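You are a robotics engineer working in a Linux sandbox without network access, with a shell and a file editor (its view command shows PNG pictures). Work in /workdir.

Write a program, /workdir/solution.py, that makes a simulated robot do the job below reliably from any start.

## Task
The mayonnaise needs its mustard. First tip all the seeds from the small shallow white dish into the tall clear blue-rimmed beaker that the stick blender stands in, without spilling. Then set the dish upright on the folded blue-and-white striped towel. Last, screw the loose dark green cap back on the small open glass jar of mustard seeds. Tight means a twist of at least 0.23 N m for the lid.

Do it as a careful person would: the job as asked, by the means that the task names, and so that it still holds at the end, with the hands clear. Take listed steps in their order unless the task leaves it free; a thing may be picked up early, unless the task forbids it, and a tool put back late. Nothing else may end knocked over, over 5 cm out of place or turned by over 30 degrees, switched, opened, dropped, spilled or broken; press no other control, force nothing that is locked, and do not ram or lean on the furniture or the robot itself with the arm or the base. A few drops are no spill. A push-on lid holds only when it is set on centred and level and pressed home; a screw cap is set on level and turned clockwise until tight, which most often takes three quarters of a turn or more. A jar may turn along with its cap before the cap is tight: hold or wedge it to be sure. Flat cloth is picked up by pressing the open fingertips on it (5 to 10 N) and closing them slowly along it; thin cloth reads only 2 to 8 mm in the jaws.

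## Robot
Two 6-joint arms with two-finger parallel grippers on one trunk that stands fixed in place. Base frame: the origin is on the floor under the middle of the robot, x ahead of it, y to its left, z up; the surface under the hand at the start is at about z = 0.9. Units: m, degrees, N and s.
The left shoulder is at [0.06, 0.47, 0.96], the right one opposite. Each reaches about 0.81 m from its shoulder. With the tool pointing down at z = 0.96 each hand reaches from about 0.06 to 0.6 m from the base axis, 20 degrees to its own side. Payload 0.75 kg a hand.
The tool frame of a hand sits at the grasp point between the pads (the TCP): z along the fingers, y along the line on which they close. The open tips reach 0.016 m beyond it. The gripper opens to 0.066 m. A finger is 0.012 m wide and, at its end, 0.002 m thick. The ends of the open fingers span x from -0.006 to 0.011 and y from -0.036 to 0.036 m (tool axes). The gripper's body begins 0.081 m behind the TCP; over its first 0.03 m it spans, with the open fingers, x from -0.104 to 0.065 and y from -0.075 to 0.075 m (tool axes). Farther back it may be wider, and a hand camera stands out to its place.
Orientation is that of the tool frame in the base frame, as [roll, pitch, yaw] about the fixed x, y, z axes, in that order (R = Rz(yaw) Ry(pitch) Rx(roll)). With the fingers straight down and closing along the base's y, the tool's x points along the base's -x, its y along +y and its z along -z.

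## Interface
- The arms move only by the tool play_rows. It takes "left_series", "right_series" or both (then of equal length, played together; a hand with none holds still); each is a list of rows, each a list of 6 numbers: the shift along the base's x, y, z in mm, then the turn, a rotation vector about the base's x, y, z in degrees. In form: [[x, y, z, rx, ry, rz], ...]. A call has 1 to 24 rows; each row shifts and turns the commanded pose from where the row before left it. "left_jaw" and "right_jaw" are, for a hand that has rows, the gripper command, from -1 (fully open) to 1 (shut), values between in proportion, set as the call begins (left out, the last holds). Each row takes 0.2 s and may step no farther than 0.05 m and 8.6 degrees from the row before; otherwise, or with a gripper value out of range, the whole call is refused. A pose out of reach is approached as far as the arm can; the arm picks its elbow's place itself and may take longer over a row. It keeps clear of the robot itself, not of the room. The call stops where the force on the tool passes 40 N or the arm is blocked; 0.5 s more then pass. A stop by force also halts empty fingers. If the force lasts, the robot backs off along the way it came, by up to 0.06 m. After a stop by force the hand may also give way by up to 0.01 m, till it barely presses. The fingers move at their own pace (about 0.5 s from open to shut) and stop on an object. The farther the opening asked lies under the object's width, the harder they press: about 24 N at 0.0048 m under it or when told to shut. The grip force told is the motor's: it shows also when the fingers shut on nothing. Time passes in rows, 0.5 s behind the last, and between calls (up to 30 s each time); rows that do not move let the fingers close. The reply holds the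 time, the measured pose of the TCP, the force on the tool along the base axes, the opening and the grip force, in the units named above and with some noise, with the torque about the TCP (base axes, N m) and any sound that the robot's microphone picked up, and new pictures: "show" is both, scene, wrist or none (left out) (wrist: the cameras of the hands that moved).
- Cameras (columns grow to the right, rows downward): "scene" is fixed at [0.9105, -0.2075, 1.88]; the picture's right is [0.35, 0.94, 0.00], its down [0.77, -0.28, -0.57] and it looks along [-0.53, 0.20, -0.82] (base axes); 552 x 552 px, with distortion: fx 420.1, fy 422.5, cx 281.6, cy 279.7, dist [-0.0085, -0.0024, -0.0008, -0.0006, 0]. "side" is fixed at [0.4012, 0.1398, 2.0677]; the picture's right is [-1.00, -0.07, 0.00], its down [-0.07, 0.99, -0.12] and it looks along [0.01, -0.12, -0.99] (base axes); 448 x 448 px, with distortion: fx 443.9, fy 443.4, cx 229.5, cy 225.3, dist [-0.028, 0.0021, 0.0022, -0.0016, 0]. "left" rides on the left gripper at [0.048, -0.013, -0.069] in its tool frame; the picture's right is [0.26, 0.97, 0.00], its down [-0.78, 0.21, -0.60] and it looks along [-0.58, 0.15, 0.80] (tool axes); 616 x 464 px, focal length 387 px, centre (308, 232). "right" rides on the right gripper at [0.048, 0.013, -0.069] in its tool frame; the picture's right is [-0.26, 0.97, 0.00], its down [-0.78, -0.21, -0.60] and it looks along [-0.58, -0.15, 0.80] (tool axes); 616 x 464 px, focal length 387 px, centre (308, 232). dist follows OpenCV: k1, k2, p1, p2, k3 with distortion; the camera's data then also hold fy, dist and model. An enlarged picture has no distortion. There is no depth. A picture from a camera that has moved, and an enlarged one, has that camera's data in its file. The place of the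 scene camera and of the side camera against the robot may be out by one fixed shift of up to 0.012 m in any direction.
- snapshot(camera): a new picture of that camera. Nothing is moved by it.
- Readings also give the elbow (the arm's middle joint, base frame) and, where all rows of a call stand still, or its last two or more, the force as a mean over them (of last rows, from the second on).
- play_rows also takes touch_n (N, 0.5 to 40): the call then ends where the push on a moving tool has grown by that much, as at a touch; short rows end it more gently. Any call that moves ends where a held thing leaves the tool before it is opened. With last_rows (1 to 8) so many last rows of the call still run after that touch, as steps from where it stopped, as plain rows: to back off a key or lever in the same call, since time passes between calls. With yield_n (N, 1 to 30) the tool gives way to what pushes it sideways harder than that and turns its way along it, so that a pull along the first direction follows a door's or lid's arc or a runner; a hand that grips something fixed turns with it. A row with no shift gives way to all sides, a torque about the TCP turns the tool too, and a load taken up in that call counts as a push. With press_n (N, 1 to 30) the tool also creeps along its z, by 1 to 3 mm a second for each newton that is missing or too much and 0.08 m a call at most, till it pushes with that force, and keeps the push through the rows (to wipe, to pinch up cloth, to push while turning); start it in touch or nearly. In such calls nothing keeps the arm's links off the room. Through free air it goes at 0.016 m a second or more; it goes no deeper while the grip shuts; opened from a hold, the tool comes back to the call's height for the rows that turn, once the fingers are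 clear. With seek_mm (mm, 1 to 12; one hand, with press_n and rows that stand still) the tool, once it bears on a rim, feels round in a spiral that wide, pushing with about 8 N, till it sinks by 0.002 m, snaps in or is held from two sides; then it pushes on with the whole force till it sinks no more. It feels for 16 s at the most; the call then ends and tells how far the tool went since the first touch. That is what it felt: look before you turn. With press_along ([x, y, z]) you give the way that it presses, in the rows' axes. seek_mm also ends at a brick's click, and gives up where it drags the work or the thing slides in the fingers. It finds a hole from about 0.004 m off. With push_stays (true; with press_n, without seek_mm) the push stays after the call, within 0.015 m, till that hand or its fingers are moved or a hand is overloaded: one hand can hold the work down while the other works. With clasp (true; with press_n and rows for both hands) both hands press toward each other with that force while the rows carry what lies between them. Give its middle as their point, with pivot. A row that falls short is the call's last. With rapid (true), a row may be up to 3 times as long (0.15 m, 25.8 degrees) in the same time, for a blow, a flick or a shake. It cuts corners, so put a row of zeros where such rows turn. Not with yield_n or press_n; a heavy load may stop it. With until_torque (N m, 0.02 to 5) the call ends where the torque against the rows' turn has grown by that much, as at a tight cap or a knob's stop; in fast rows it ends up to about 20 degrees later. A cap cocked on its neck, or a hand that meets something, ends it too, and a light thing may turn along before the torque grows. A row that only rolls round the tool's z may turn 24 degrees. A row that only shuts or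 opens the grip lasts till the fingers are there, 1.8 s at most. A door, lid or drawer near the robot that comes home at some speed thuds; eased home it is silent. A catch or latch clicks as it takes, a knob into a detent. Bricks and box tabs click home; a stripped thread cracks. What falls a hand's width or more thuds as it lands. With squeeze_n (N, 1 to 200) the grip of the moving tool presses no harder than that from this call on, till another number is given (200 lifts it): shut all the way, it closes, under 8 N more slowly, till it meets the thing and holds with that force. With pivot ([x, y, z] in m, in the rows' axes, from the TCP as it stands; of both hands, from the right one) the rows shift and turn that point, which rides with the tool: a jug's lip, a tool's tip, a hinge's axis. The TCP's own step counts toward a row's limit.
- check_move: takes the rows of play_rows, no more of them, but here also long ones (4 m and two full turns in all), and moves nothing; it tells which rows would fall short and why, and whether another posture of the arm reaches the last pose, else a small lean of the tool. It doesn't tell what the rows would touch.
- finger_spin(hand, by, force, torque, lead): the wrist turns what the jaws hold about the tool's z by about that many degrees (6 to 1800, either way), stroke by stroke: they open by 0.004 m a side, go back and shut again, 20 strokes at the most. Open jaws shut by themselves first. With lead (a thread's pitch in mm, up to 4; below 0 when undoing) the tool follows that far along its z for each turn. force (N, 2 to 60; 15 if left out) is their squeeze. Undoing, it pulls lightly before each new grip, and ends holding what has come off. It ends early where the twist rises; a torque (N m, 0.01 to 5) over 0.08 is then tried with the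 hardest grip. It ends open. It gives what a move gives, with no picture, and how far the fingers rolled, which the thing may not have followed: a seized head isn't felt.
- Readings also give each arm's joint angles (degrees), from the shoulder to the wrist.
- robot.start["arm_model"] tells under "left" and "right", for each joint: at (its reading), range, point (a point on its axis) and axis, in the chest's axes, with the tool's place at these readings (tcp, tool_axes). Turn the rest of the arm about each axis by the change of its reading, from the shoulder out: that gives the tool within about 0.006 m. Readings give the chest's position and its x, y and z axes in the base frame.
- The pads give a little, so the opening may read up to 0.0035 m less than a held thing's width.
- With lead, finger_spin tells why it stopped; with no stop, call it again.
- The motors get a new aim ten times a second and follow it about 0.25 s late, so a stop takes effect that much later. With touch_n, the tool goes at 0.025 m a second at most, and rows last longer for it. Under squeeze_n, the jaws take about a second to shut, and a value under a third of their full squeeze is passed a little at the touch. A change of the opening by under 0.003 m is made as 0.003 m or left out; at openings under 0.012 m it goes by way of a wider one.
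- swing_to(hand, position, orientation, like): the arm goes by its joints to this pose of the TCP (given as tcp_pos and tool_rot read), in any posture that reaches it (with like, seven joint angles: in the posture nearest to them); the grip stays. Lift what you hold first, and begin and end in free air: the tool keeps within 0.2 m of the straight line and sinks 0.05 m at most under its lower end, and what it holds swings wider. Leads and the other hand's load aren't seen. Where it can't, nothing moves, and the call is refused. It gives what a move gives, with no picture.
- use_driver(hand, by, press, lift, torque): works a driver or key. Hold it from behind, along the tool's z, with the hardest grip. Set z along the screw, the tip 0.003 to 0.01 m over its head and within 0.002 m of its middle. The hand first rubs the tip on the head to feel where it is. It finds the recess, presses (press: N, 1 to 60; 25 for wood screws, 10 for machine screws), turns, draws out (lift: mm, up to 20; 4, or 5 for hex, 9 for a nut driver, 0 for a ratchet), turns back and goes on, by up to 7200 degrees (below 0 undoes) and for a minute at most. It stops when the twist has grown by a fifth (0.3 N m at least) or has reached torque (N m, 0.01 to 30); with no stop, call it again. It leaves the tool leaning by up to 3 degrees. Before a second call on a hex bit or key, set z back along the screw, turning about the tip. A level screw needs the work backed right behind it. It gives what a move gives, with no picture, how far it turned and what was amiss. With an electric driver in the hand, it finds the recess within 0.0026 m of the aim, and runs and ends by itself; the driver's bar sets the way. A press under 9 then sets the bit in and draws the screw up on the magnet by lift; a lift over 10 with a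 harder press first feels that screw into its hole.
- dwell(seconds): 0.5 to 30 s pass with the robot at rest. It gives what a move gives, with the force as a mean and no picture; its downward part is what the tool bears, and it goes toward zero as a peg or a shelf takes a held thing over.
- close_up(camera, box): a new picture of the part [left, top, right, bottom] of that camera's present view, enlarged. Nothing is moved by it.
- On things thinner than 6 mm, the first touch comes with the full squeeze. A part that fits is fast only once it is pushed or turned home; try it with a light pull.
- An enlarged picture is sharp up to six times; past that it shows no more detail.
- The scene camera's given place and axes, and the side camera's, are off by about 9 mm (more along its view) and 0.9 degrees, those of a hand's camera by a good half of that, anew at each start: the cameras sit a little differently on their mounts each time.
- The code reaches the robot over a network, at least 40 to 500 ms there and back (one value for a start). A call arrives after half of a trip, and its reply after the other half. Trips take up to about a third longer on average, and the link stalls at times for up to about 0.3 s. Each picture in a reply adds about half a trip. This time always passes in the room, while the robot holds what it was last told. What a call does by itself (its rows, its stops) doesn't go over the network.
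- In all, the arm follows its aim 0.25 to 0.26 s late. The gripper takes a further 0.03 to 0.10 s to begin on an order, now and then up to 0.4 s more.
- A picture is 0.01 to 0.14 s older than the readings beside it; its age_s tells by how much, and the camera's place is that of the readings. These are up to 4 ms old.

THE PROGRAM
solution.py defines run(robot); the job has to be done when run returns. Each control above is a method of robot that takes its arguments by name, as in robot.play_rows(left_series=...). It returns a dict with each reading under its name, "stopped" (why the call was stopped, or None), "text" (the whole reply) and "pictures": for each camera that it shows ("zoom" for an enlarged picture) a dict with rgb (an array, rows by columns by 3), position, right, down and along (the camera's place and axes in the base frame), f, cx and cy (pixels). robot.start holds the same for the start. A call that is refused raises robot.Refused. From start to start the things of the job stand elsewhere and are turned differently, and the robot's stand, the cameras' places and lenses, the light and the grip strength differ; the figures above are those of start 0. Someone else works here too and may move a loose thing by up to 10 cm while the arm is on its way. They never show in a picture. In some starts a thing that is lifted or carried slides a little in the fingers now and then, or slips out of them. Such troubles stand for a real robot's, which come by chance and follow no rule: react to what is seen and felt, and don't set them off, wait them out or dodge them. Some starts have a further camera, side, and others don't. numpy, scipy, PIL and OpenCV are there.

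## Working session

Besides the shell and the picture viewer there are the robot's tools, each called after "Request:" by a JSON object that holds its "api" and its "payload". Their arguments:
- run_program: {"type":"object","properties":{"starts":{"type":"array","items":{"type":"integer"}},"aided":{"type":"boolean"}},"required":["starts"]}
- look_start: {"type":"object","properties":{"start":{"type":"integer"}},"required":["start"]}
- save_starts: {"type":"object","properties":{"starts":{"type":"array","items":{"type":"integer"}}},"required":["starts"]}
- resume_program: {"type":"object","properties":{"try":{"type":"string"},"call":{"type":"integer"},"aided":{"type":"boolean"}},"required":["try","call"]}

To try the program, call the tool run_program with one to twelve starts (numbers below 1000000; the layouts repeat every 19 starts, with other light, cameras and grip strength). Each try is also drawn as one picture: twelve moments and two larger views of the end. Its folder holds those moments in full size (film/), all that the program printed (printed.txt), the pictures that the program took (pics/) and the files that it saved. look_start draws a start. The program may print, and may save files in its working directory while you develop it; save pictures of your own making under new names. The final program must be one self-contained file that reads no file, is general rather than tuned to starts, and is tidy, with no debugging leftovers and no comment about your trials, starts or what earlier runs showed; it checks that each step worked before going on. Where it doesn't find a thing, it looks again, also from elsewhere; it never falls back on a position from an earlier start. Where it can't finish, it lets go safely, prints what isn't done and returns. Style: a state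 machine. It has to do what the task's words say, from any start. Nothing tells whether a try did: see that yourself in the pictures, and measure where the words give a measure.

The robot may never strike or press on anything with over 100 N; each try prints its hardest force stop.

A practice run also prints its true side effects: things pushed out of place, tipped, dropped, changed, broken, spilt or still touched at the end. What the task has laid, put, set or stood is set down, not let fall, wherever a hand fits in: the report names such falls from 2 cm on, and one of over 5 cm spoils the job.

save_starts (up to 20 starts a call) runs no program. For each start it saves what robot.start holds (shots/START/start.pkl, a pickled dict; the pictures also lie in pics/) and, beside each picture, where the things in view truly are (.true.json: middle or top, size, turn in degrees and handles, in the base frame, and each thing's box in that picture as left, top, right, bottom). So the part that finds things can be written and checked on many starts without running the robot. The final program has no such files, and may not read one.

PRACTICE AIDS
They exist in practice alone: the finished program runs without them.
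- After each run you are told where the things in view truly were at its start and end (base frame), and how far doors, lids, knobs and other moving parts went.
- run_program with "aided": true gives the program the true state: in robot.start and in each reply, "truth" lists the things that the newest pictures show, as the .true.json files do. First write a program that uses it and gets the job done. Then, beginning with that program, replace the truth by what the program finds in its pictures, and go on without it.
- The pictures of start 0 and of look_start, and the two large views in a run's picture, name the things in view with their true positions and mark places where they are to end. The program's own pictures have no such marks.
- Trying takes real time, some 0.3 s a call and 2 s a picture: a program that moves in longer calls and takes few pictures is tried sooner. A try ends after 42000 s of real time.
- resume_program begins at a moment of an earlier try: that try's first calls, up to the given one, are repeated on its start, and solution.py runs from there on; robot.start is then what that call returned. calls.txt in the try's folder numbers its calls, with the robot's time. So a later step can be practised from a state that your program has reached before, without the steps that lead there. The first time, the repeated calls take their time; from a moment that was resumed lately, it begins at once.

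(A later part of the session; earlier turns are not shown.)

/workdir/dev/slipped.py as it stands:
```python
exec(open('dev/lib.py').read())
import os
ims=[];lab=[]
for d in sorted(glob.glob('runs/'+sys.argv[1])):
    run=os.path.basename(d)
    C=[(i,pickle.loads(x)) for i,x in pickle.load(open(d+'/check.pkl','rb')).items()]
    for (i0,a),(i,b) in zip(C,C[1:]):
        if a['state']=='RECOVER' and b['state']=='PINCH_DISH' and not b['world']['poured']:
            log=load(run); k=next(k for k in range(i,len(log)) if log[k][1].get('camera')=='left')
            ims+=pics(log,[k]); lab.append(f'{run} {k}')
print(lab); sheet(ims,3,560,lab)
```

View /workdir/dev/m.png

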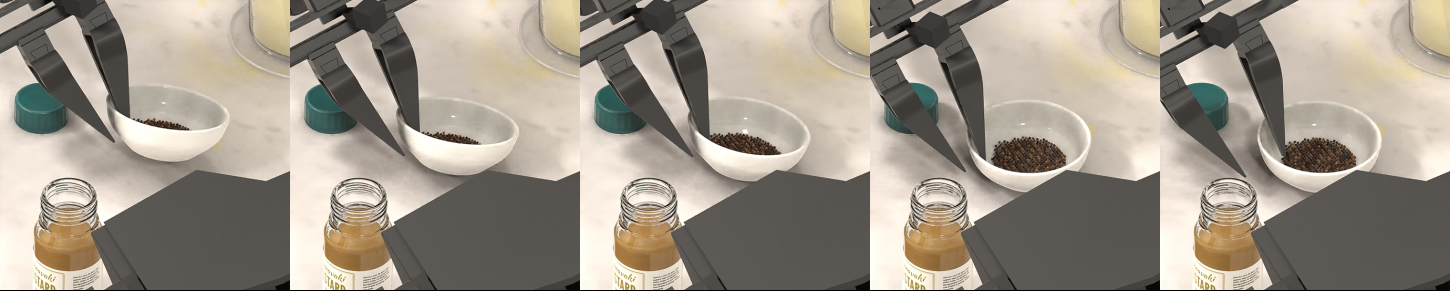

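Request:
{"api": "run_program", "payload": {"starts": [78,88,89,90,91,92,93,94,95,96]}}

```text
start 78: the program ran to its end; ended at 388 s after 221 calls; force stops 0; side effects: none; picture: runs/047_start78/film.png
truly, at the start (base frame, m): dish of mustard seeds middle [0.464, 0.113, 0.915], turned -144.0 degrees; blending beaker middle [0.643, 0.278, 0.977], turned -90.0 degrees; folded tea towel middle [0.41, -0.136, 0.908], turned -145.0 degrees; mustard seed jar middle [0.338, 0.052, 0.95], turned 164.0 degrees; lid middle [0.42, 0.25, 0.909], turned -90.0 degrees; top drawer middle [0.479, 0.365, 0.78], slid to 0.0 (shut 0.0, open 0.475); blender turbo key middle [0.695, 0.296, 1.203], slid to -0.0 (shut 0.0, open 0.002); blender shaft middle [0.67, 0.287, 1.0], turned -70.0 degrees; blender on key middle [0.701, 0.298, 1.227], slid to -0.0 (shut 0.0, open 0.002); pestle middle [0.63, -0.62, 0.919], turned -10.0 degrees; stick blender middle [0.719, 0.304, 1.171], turned -70.0 degrees
truly, at the end (base frame, m): dish of mustard seeds middle [0.399, -0.119, 0.932], turned -149.0 degrees; blending beaker middle [0.643, 0.278, 0.977], turned -90.0 degrees; folded tea towel middle [0.41, -0.136, 0.908], turned -145.0 degrees; mustard seed jar middle [0.339, 0.069, 0.95], turned 165.0 degrees; blender turbo key middle [0.695, 0.296, 1.203], slid to -0.0 (shut 0.0, open 0.002); top drawer middle [0.479, 0.365, 0.78], slid to 0.0 (shut 0.0, open 0.475); lid middle [0.339, 0.069, 0.995], turned 93.0 degrees; pestle middle [0.63, -0.62, 0.919], turned -10.0 degrees; blender on key middle [0.701, 0.298, 1.227], slid to -0.0 (shut 0.0, open 0.002); blender shaft middle [0.67, 0.287, 1.0], turned -70.0 degrees; stick blender middle [0.719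, 0.304, 1.171], turned -70.0 degrees
truly, parts that move: top drawer slides from 0 (shut) to 475 (open) mm: 0 at the start, 0 to 0 on the way, 0 at the end; blender turbo key slides from 0 (shut) to 2 (open) mm: -0 at the start, -0 to -0 on the way, -0 at the end; blender on key slides from 0 (shut) to 2 (open) mm: -0 at the start, -0 to -0 on the way, -0 at the end; speed dial turns from 0 (shut) to 160 (open) degrees: 0 at the start, 0 to 0 on the way, 0 at the end; socket switch turns from -9 (shut) to 9 (open) degrees: 9 at the start, 9 to 9 on the way, 9 at the end; second drawer slides from 0 (shut) to 475 (open) mm: 0 at the start, 0 to 0 on the way, 0 at the end; double base unit drawer slides from 0 (shut) to 475 (open) mm: 0 at the start, 0 to 0 on the way, 0 at the end; third drawer slides from 0 (shut) to 475 (open) mm: 0 at the start, 0 to 0 on the way, 0 at the end
The cap is tightened with 0.38 N m; it has turned by 280 degrees and sunk by 3.0 mm.
Done: tipping all the seeds into the beaker.
Done: setting the dish on the towel.
Done: screwing the cap tight.

start 88: the program ran to its end; ended at 632 s after 406 calls; force stops 0; side effects: none; picture: runs/047_start88/film.png
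truly, at the start (base frame, m): dish of mustard seeds middle [0.478, 0.093, 0.915], turned -140.0 degrees; blending beaker middle [0.643, 0.228, 0.977], turned -90.0 degrees; folded tea towel middle [0.372, -0.177, 0.908], turned 160.0 degrees; mustard seed jar middle [0.41, -0.01, 0.95], turned 12.0 degrees; lid middle [0.42, 0.2, 0.909], turned -90.0 degrees; double base unit drawer middle [0.478, -0.337, 0.778], slid to 0.0 (shut 0.0, open 0.475); top drawer middle [0.479, 0.315, 0.78], slid to 0.0 (shut 0.0, open 0.475)
truly, at the end (base frame, m): dish of mustard seeds middle [0.356, -0.15, 0.932], turned -115.0 degrees; blending beaker middle [0.643, 0.228, 0.977], turned -90.0 degrees; folded tea towel middle [0.372, -0.177, 0.908], turned 160.0 degrees; mustard seed jar middle [0.414, -0.01, 0.95], turned 12.0 degrees; double base unit drawer middle [0.478, -0.337, 0.778], slid to 0.0 (shut 0.0, open 0.475)
truly, parts that move: double base unit drawer slides from 0 (shut) to 475 (open) mm: 0 at the start, 0 to 0 on the way, 0 at the end; top drawer slides from 0 (shut) to 475 (open) mm: 0 at the start, 0 to 0 on the way, 0 at the end; blender turbo key slides from 0 (shut) to 2 (open) mm: -0 at the start, -0 to -0 on the way, -0 at the end; blender on key slides from 0 (shut) to 2 (open) mm: -0 at the start, -0 to -0 on the way, -0 at the end; speed dial turns from 0 (shut) to 160 (open) degrees: 0 at the start, 0 to 0 on the way, 0 at the end; socket switch turns from -9 (shut) to 9 (open) degrees: 9 at the start, 9 to 9 on the way, 9 at the end
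The cap is tightened with 0.36 N m; it has turned by 260 degrees and sunk by 2.7 mm.
Done: tipping all the seeds into the beaker.
Done: setting the dish on the towel.
Done: screwing the cap tight.

start 89: the program ran to its end; ended at 934 s after 491 calls; force stops 0; side effects: none; picture: runs/047_start89/film.png
truly, at the start (base frame, m): dish of mustard seeds middle [0.477, 0.125, 0.915], turned -180.0 degrees; blending beaker middle [0.643, 0.228, 0.977], turned -90.0 degrees; folded tea towel middle [0.339, -0.244, 0.908], turned 174.0 degrees; mustard seed jar middle [0.362, -0.004, 0.95], turned -80.0 degrees; lid middle [0.42, 0.2, 0.909], turned -90.0 degrees; double base unit drawer middle [0.478, -0.337, 0.778], slid to 0.0 (shut 0.0, open 0.475); top drawer middle [0.479, 0.315, 0.78], slid to 0.0 (shut 0.0, open 0.475)
truly, at the end (base frame, m): dish of mustard seeds middle [0.336, -0.234, 0.932], turned 140.0 degrees; blending beaker middle [0.643, 0.228, 0.977], turned -90.0 degrees; folded tea towel middle [0.341, -0.243, 0.908], turned 174.0 degrees; mustard seed jar middle [0.35, 0.024, 0.95], turned -78.0 degrees; double base unit drawer middle [0.478, -0.337, 0.778], slid to 0.0 (shut 0.0, open 0.475)
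truly, parts that move: double base unit drawer slides from 0 (shut) to 475 (open) mm: 0 at the start, 0 to 0 on the way, 0 at the end; top drawer slides from 0 (shut) to 475 (open) mm: 0 at the start, 0 to 0 on the way, 0 at the end; blender turbo key slides from 0 (shut) to 2 (open) mm: -0 at the start, -0 to -0 on the way, -0 at the end; blender on key slides from 0 (shut) to 2 (open) mm: -0 at the start, -0 to -0 on the way, -0 at the end; speed dial turns from 0 (shut) to 160 (open) degrees: 0 at the start, 0 to 0 on the way, 0 at the end; socket switch turns from -9 (shut) to 9 (open) degrees: 9 at the start, 9 to 9 on the way, 9 at the end; second drawer slides from 0 (shut) to 475 (open) mm: 0 at the start, 0 to 0 on the way, 0 at the end; third drawer slides from 0 (shut) to 475 (open) mm: 0 at the start, 0 to 0 on the way, 0 at the end
The cap is tightened with 0.39 N m; it has turned by 261 degrees and sunk by 2.6 mm.
Done: tipping all the seeds into the beaker.
Done: setting the dish on the towel.
Done: screwing the cap tight.

start 90: the program ran to its end; ended at 490 s after 260 calls; force stops 0; side effects: none; picture: runs/047_start90/film.png
truly, at the start (base frame, m): dish of mustard seeds middle [0.499, 0.083, 0.915], turned 133.0 degrees; blending beaker middle [0.643, 0.228, 0.977], turned -90.0 degrees; folded tea towel middle [0.411, -0.206, 0.908], turned -94.0 degrees; mustard seed jar middle [0.355, 0.121, 0.95], turned -142.0 degrees; lid middle [0.42, 0.2, 0.909], turned -90.0 degrees; double base unit drawer middle [0.478, -0.337, 0.778], slid to 0.0 (shut 0.0, open 0.475); top drawer middle [0.479, 0.315, 0.78], slid to 0.0 (shut 0.0, open 0.475)
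truly, at the end (base frame, m): dish of mustard seeds middle [0.409, -0.202, 0.932], turned -151.0 degrees; blending beaker middle [0.643, 0.228, 0.977], turned -90.0 degrees; folded tea towel middle [0.411, -0.205, 0.908], turned -93.0 degrees; mustard seed jar middle [0.352, 0.123, 0.95], turned -141.0 degrees; lid middle [0.352, 0.123, 0.995], turned 108.0 degrees; double base unit drawer middle [0.478, -0.337, 0.778], slid to 0.0 (shut 0.0, open 0.475)
truly, parts that move: double base unit drawer slides from 0 (shut) to 475 (open) mm: 0 at the start, 0 to 0 on the way, 0 at the end; top drawer slides from 0 (shut) to 475 (open) mm: 0 at the start, 0 to 0 on the way, 0 at the end; blender turbo key slides from 0 (shut) to 2 (open) mm: -0 at the start, -0 to -0 on the way, -0 at the end; blender on key slides from 0 (shut) to 2 (open) mm: -0 at the start, -0 to -0 on the way, -0 at the end; speed dial turns from 0 (shut) to 160 (open) degrees: 0 at the start, 0 to 0 on the way, 0 at the end; socket switch turns from -9 (shut) to 9 (open) degrees: 9 at the start, 9 to 9 on the way, 9 at the end; second drawer slides from 0 (shut) to 475 (open) mm: 0 at the start, 0 to 0 on the way, 0 at the end
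The cap is tightened with 0.37 N m; it has turned by 265 degrees and sunk by 2.2 mm.
Done: tipping all the seeds into the beaker.
Done: setting the dish on the towel.
Done: screwing the cap tight.

start 91: the program ran to its end; ended at 368 s after 216 calls; force stops 0; side effects: none; picture: runs/047_start91/film.png
truly, at the start (base frame, m): dish of mustard seeds middle [0.452, 0.158, 0.915], turned -171.0 degrees; blending beaker middle [0.643, 0.278, 0.977], turned -90.0 degrees; folded tea towel middle [0.341, -0.114, 0.908], turned -62.0 degrees; mustard seed jar middle [0.357, 0.16, 0.95], turned 128.0 degrees; lid middle [0.42, 0.25, 0.909], turned -90.0 degrees; top drawer middle [0.479, 0.365, 0.78], slid to 0.0 (shut 0.0, open 0.475); blender turbo key middle [0.695, 0.296, 1.203], slid to -0.0 (shut 0.0, open 0.002); blender shaft middle [0.67, 0.287, 1.0], turned -70.0 degrees; blender on key middle [0.701, 0.298, 1.227], slid to -0.0 (shut 0.0, open 0.002); stick blender middle [0.719, 0.304, 1.171], turned -70.0 degrees; pestle middle [0.63, -0.62, 0.919], turned -10.0 degrees
truly, at the end (base frame, m): dish of mustard seeds middle [0.34, -0.113, 0.932], turned -164.0 degrees; blending beaker middle [0.643, 0.278, 0.977], turned -90.0 degrees; folded tea towel middle [0.341, -0.114, 0.908], turned -62.0 degrees; mustard seed jar middle [0.36, 0.158, 0.95], turned 130.0 degrees; lid middle [0.36, 0.158, 0.995], turned -162.0 degrees; blender turbo key middle [0.695, 0.296, 1.203], slid to -0.0 (shut 0.0, open 0.002); top drawer middle [0.479, 0.365, 0.78], slid to 0.0 (shut 0.0, open 0.475); blender on key middle [0.701, 0.298, 1.227], slid to -0.0 (shut 0.0, open 0.002); blender shaft middle [0.67, 0.287, 1.0], turned -70.0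 degrees; stick blender middle [0.719, 0.304, 1.171], turned -70.0 degrees; pestle middle [0.63, -0.62, 0.919], turned -10.0 degrees
truly, parts that move: top drawer slides from 0 (shut) to 475 (open) mm: 0 at the start, 0 to 0 on the way, 0 at the end; blender turbo key slides from 0 (shut) to 2 (open) mm: -0 at the start, -0 to -0 on the way, -0 at the end; blender on key slides from 0 (shut) to 2 (open) mm: -0 at the start, -0 to -0 on the way, -0 at the end; speed dial turns from 0 (shut) to 160 (open) degrees: 0 at the start, 0 to 0 on the way, 0 at the end; socket switch turns from -9 (shut) to 9 (open) degrees: 9 at the start, 9 to 9 on the way, 9 at the end; second drawer slides from 0 (shut) to 475 (open) mm: 0 at the start, 0 to 0 on the way, 0 at the end; double base unit drawer slides from 0 (shut) to 475 (open) mm: 0 at the start, 0 to 0 on the way, 0 at the end; third drawer slides from 0 (shut) to 475 (open) mm: 0 at the start, 0 to 0 on the way, 0 at the end
The cap is tightened with 0.38 N m; it has turned by 263 degrees and sunk by 3.5 mm.
Done: tipping all the seeds into the beaker.
Done: setting the dish on the towel.
Done: screwing the cap tight.

start 92: the program ran to its end; ended at 432 s after 272 calls; force stops 0; side effects: none; picture: runs/047_start92/film.png
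truly, at the start (base frame, m): dish of mustard seeds middle [0.5, 0.07, 0.915], turned -90.0 degrees; blending beaker middle [0.643, 0.228, 0.977], turned -90.0 degrees; folded tea towel middle [0.333, -0.101, 0.908], turned 21.0 degrees; mustard seed jar middle [0.318, 0.101, 0.95], turned 132.0 degrees; lid middle [0.42, 0.2, 0.909], turned -90.0 degrees; double base unit drawer middle [0.478, -0.337, 0.778], slid to 0.0 (shut 0.0, open 0.475); top drawer middle [0.479, 0.315, 0.78], slid to 0.0 (shut 0.0, open 0.475)
truly, at the end (base frame, m): dish of mustard seeds middle [0.331, -0.101, 0.932], turned -100.0 degrees; blending beaker middle [0.643, 0.228, 0.977], turned -90.0 degrees; folded tea towel middle [0.333, -0.101, 0.908], turned 21.0 degrees; mustard seed jar middle [0.319, 0.1, 0.95], turned 132.0 degrees; lid middle [0.319, 0.1, 0.995], turned 132.0 degrees; double base unit drawer middle [0.478, -0.337, 0.778], slid to 0.0 (shut 0.0, open 0.475)
truly, parts that move: double base unit drawer slides from 0 (shut) to 475 (open) mm: 0 at the start, 0 to 0 on the way, 0 at the end; top drawer slides from 0 (shut) to 475 (open) mm: 0 at the start, 0 to 0 on the way, 0 at the end; blender turbo key slides from 0 (shut) to 2 (open) mm: -0 at the start, -0 to -0 on the way, -0 at the end; blender on key slides from 0 (shut) to 2 (open) mm: -0 at the start, -0 to -0 on the way, -0 at the end; speed dial turns from 0 (shut) to 160 (open) degrees: 0 at the start, 0 to 0 on the way, 0 at the end; socket switch turns from -9 (shut) to 9 (open) degrees: 9 at the start, 9 to 9 on the way, 9 at the end; second drawer slides from 0 (shut) to 475 (open) mm: 0 at the start, 0 to 0 on the way, 0 at the end; third drawer slides from 0 (shut) to 475 (open) mm: 0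 at the start, 0 to 0 on the way, 0 at the end
CARRY_DISH: the dish has slipped in the fingers
The cap is tightened with 0.36 N m; it has turned by 261 degrees and sunk by 2.8 mm.
Done: tipping all the seeds into the beaker.
Done: setting the dish on the towel.
Done: screwing the cap tight.

start 93: the program ran to its end; ended at 550 s after 260 calls; force stops 0; side effects: none; picture: runs/047_start93/film.png
truly, at the start (base frame, m): dish of mustard seeds middle [0.43, 0.161, 0.915], turned 15.0 degrees; blending beaker middle [0.643, 0.278, 0.977], turned -90.0 degrees; folded tea towel middle [0.349, -0.068, 0.908], turned -135.0 degrees; mustard seed jar middle [0.293, 0.157, 0.95], turned 101.0 degrees; lid middle [0.42, 0.25, 0.909], turned -90.0 degrees; top drawer middle [0.479, 0.365, 0.78], slid to 0.0 (shut 0.0, open 0.475); blender turbo key middle [0.695, 0.296, 1.203], slid to -0.0 (shut 0.0, open 0.002); blender shaft middle [0.67, 0.287, 1.0], turned -70.0 degrees; blender on key middle [0.701, 0.298, 1.227], slid to -0.0 (shut 0.0, open 0.002); pestle middle [0.63, -0.62, 0.919], turned -10.0 degrees; stick blender middle [0.719, 0.304, 1.171], turned -70.0 degrees
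truly, at the end (base frame, m): dish of mustard seeds middle [0.35, -0.07, 0.932], turned 58.0 degrees; blending beaker middle [0.643, 0.278, 0.977], turned -90.0 degrees; folded tea towel middle [0.349, -0.068, 0.908], turned -135.0 degrees; mustard seed jar middle [0.293, 0.16, 0.95], turned 102.0 degrees; lid middle [0.293, 0.16, 0.995], turned 105.0 degrees; blender turbo key middle [0.695, 0.296, 1.203], slid to -0.0 (shut 0.0, open 0.002); top drawer middle [0.479, 0.365, 0.78], slid to 0.0 (shut 0.0, open 0.475); blender on key middle [0.701, 0.298, 1.227], slid to -0.0 (shut 0.0, open 0.002); blender shaft middle [0.67, 0.287, 1.0], turned -70.0 degrees; stick blender middle [0.719, 0.304, 1.171], turned -70.0 degrees
truly, parts that move: top drawer slides from 0 (shut) to 475 (open) mm: 0 at the start, 0 to 0 on the way, 0 at the end; blender turbo key slides from 0 (shut) to 2 (open) mm: -0 at the start, -0 to -0 on the way, -0 at the end; blender on key slides from 0 (shut) to 2 (open) mm: -0 at the start, -0 to -0 on the way, -0 at the end; speed dial turns from 0 (shut) to 160 (open) degrees: 0 at the start, 0 to 0 on the way, 0 at the end; socket switch turns from -9 (shut) to 9 (open) degrees: 9 at the start, 9 to 9 on the way, 9 at the end; second drawer slides from 0 (shut) to 475 (open) mm: 0 at the start, 0 to 0 on the way, 0 at the end; double base unit drawer slides from 0 (shut) to 475 (open) mm: 0 at the start, 0 to 0 on the way, 0 at the end; third drawer slides from 0 (shut) to 475 (open) mm: 0 at the start, 0 to 0 on the way, 0 at the end
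PINCH_DISH: the dish has slipped in the fingers
The cap is tightened with 0.39 N m; it has turned by 265 degrees and sunk by 2.9 mm.
Done: tipping all the seeds into the beaker.
Done: setting the dish on the towel.
Done: screwing the cap tight.

start 94: the program ran to its end; ended at 387 s after 206 calls; force stops 0; side effects: none; picture: runs/047_start94/film.png
truly, at the start (base frame, m): dish of mustard seeds middle [0.464, 0.104, 0.915], turned 76.0 degrees; blending beaker middle [0.643, 0.278, 0.977], turned -90.0 degrees; folded tea towel middle [0.365, -0.128, 0.908], turned 20.0 degrees; mustard seed jar middle [0.368, 0.138, 0.95], turned 143.0 degrees; lid middle [0.42, 0.25, 0.909], turned -90.0 degrees; top drawer middle [0.479, 0.365, 0.78], slid to 0.0 (shut 0.0, open 0.475); blender turbo key middle [0.695, 0.296, 1.203], slid to -0.0 (shut 0.0, open 0.002); blender shaft middle [0.67, 0.287, 1.0], turned -70.0 degrees; pestle middle [0.63, -0.62, 0.919], turned -10.0 degrees; blender on key middle [0.701, 0.298, 1.227], slid to -0.0 (shut 0.0, open 0.002); stick blender middle [0.719, 0.304, 1.171], turned -70.0 degrees
truly, at the end (base frame, m): dish of mustard seeds middle [0.363, -0.131, 0.932], turned 109.0 degrees; blending beaker middle [0.643, 0.278, 0.977], turned -90.0 degrees; folded tea towel middle [0.365, -0.128, 0.908], turned 20.0 degrees; mustard seed jar middle [0.369, 0.14, 0.95], turned 141.0 degrees; lid middle [0.369, 0.14, 0.995], turned 112.0 degrees; blender turbo key middle [0.695, 0.296, 1.203], slid to -0.0 (shut 0.0, open 0.002); top drawer middle [0.479, 0.365, 0.78], slid to 0.0 (shut 0.0, open 0.475); blender on key middle [0.701, 0.298, 1.227], slid to -0.0 (shut 0.0, open 0.002); blender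 shaft middle [0.67, 0.287, 1.0], turned -70.0 degrees; stick blender middle [0.719, 0.304, 1.171], turned -70.0 degrees; pestle middle [0.63, -0.62, 0.919], turned -10.0 degrees
truly, parts that move: top drawer slides from 0 (shut) to 475 (open) mm: 0 at the start, 0 to 0 on the way, 0 at the end; blender turbo key slides from 0 (shut) to 2 (open) mm: -0 at the start, -0 to -0 on the way, -0 at the end; blender on key slides from 0 (shut) to 2 (open) mm: -0 at the start, -0 to -0 on the way, -0 at the end; speed dial turns from 0 (shut) to 160 (open) degrees: 0 at the start, 0 to 0 on the way, 0 at the end; socket switch turns from -9 (shut) to 9 (open) degrees: 9 at the start, 9 to 9 on the way, 9 at the end; second drawer slides from 0 (shut) to 475 (open) mm: 0 at the start, 0 to 0 on the way, 0 at the end; double base unit drawer slides from 0 (shut) to 475 (open) mm: 0 at the start, 0 to 0 on the way, 0 at the end; third drawer slides from 0 (shut) to 475 (open) mm: 0 at the start, 0 to 0 on the way, 0 at the end
The cap is tightened with 0.36 N m; it has turned by 260 degrees and sunk by 2.3 mm.
Done: tipping all the seeds into the beaker.
Done: setting the dish on the towel.
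Done: screwing the cap tight.

start 95: the program ran to its end; ended at 507 s after 307 calls; force stops 0; side effects: none; picture: runs/047_start95/film.png
truly, at the start (base frame, m): dish of mustard seeds middle [0.485, 0.097, 0.915], turned 118.0 degrees; blending beaker middle [0.643, 0.228, 0.977], turned -90.0 degrees; folded tea towel middle [0.444, -0.195, 0.908], turned 80.0 degrees; mustard seed jar middle [0.314, 0.012, 0.95], turned 101.0 degrees; lid middle [0.42, 0.2, 0.909], turned -90.0 degrees; double base unit drawer middle [0.478, -0.337, 0.778], slid to 0.0 (shut 0.0, open 0.475)
truly, at the end (base frame, m): dish of mustard seeds middle [0.454, -0.192, 0.932], turned 99.0 degrees; blending beaker middle [0.643, 0.228, 0.977], turned -90.0 degrees; folded tea towel middle [0.444, -0.195, 0.908], turned 80.0 degrees; mustard seed jar middle [0.315, 0.016, 0.95], turned 103.0 degrees; double base unit drawer middle [0.478, -0.337, 0.778], slid to 0.0 (shut 0.0, open 0.475)
truly, parts that move: double base unit drawer slides from 0 (shut) to 475 (open) mm: 0 at the start, 0 to 0 on the way, 0 at the end; blender turbo key slides from 0 (shut) to 2 (open) mm: -0 at the start, -0 to -0 on the way, -0 at the end; blender on key slides from 0 (shut) to 2 (open) mm: -0 at the start, -0 to -0 on the way, -0 at the end; speed dial turns from 0 (shut) to 160 (open) degrees: 0 at the start, 0 to 0 on the way, 0 at the end; socket switch turns from -9 (shut) to 9 (open) degrees: 9 at the start, 9 to 9 on the way, 9 at the end; top drawer slides from 0 (shut) to 475 (open) mm: 0 at the start, 0 to 0 on the way, 0 at the end; second drawer slides from 0 (shut) to 475 (open) mm: 0 at the start, 0 to 0 on the way, 0 at the end
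PINCH_DISH: the dish has slipped in the fingers
The cap is tightened with 0.36 N m; it has turned by 260 degrees and sunk by 2.5 mm.
Done: tipping all the seeds into the beaker.
Done: setting the dish on the towel.
Done: screwing the cap tight.

start 96: the program ran to its end; ended at 498 s after 247 calls; force stops 0; side effects: none; picture: runs/047_start96/film.png
truly, at the start (base frame, m): dish of mustard seeds middle [0.455, 0.104, 0.915], turned 178.0 degrees; blending beaker middle [0.643, 0.228, 0.977], turned -90.0 degrees; folded tea towel middle [0.482, -0.12, 0.908], turned -8.0 degrees; mustard seed jar middle [0.288, 0.015, 0.95], turned -153.0 degrees; lid middle [0.42, 0.2, 0.909], turned -90.0 degrees; double base unit drawer middle [0.478, -0.337, 0.778], slid to 0.0 (shut 0.0, open 0.475); top drawer middle [0.479, 0.315, 0.78], slid to 0.0 (shut 0.0, open 0.475)
truly, at the end (base frame, m): dish of mustard seeds middle [0.481, -0.115, 0.932], turned 73.0 degrees; blending beaker middle [0.643, 0.228, 0.977], turned -90.0 degrees; folded tea towel middle [0.482, -0.12, 0.908], turned -8.0 degrees; mustard seed jar middle [0.295, 0.045, 0.95], turned -159.0 degrees; double base unit drawer middle [0.478, -0.337, 0.778], slid to 0.0 (shut 0.0, open 0.475)
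truly, parts that move: double base unit drawer slides from 0 (shut) to 475 (open) mm: 0 at the start, 0 to 0 on the way, 0 at the end; top drawer slides from 0 (shut) to 475 (open) mm: 0 at the start, 0 to 0 on the way, 0 at the end; blender turbo key slides from 0 (shut) to 2 (open) mm: -0 at the start, -0 to -0 on the way, -0 at the end; blender on key slides from 0 (shut) to 2 (open) mm: -0 at the start, -0 to -0 on the way, -0 at the end; speed dial turns from 0 (shut) to 160 (open) degrees: 0 at the start, 0 to 0 on the way, 0 at the end; socket switch turns from -9 (shut) to 9 (open) degrees: 9 at the start, 9 to 9 on the way, 9 at the end; second drawer slides from 0 (shut) to 475 (open) mm: 0 at the start, 0 to 0 on the way, 0 at the end; third drawer slides from 0 (shut) to 475 (open) mm: 0 at the start, 0 to 0 on the way, 0 at the end
The cap is tightened with 0.36 N m; it has turned by 281 degrees and sunk by 2.4 mm.
Done: tipping all the seeds into the beaker.
Done: setting the dish on the towel.
Done: screwing the cap tight.
```

```bash
cd /workdir && python dev/slipped.py '047*' 2>&1 | tail -10; ls runs | tail -12
```

```text
['047_start92 71', '047_start93 66', '047_start95 61']
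045_start65
046_start70
047_start78
047_start88
047_start89
047_start90
047_start91
047_start92
047_start93
047_start94
047_start95
047_start96
```

```bash
cd /workdir && for s in 88 89; do echo "--- $s"; grep ===== runs/047_start$s/notes.txt | awk '{print $2,$3,$4}' | tr '\n' ';' | head -c 3000; echo; cat runs/047_start$s/printed.txt | tail -20 | cut -c1-200; done
```

```text
--- 88
===== SURVEY t;===== PINCH_DISH t;===== CARRY_DISH t;===== POUR t;===== SET_DISH t;===== CHECK_DISH t;===== HOLD_JAR t;===== SIGHT_NECK t;===== GRIP_CAP t;===== CARRY_CAP t;===== CENTRE_CAP t;===== SEAT_CAP t;===== CENTRE_CAP t;===== SEAT_CAP t;===== SCREW_CAP t;===== SCREW_CAP t;===== SCREW_CAP t;===== TIGHTEN_CAP t;===== RELEASE_JAR t;===== RELEASE_JAR t;===== RELEASE_JAR t;===== RELEASE_JAR t;===== RELEASE_JAR t;===== RELEASE_JAR t;===== RELEASE_JAR t;===== RELEASE_JAR t;===== RELEASE_JAR t;===== RELEASE_JAR t;===== RELEASE_JAR t;===== RELEASE_JAR t;===== PARK t;
The cap is tightened with 0.36 N m; it has turned by 260 degrees and sunk by 2.7 mm.
Done: tipping all the seeds into the beaker.
Done: setting the dish on the towel.
Done: screwing the cap tight.
--- 89
===== SURVEY t;===== PINCH_DISH t;===== CARRY_DISH t;===== POUR t;===== SET_DISH t;===== PASS_DISH t;===== PINCH_DISH t;===== SET_DISH t;===== CHECK_DISH t;===== HOLD_JAR t;===== SIGHT_NECK t;===== GRIP_CAP t;===== CARRY_CAP t;===== CENTRE_CAP t;===== SEAT_CAP t;===== SCREW_CAP t;===== SCREW_CAP t;===== SCREW_CAP t;===== TIGHTEN_CAP t;===== RELEASE_JAR t;===== RELEASE_JAR t;===== RELEASE_JAR t;===== RELEASE_JAR t;===== RELEASE_JAR t;===== RELEASE_JAR t;===== RELEASE_JAR t;===== RELEASE_JAR t;===== RELEASE_JAR t;===== RELEASE_JAR t;===== RELEASE_JAR t;===== RELEASE_JAR t;===== RELEASE_JAR t;===== RELEASE_JAR t;===== RELEASE_JAR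 t;===== RELEASE_JAR t;===== RELEASE_JAR t;===== RELEASE_JAR t;===== RELEASE_JAR t;===== RELEASE_JAR t;===== RELEASE_JAR t;===== PARK t;
The cap is tightened with 0.39 N m; it has turned by 261 degrees and sunk by 2.6 mm.
Done: tipping all the seeds into the beaker.
Done: setting the dish on the towel.
Done: screwing the cap tight.
```

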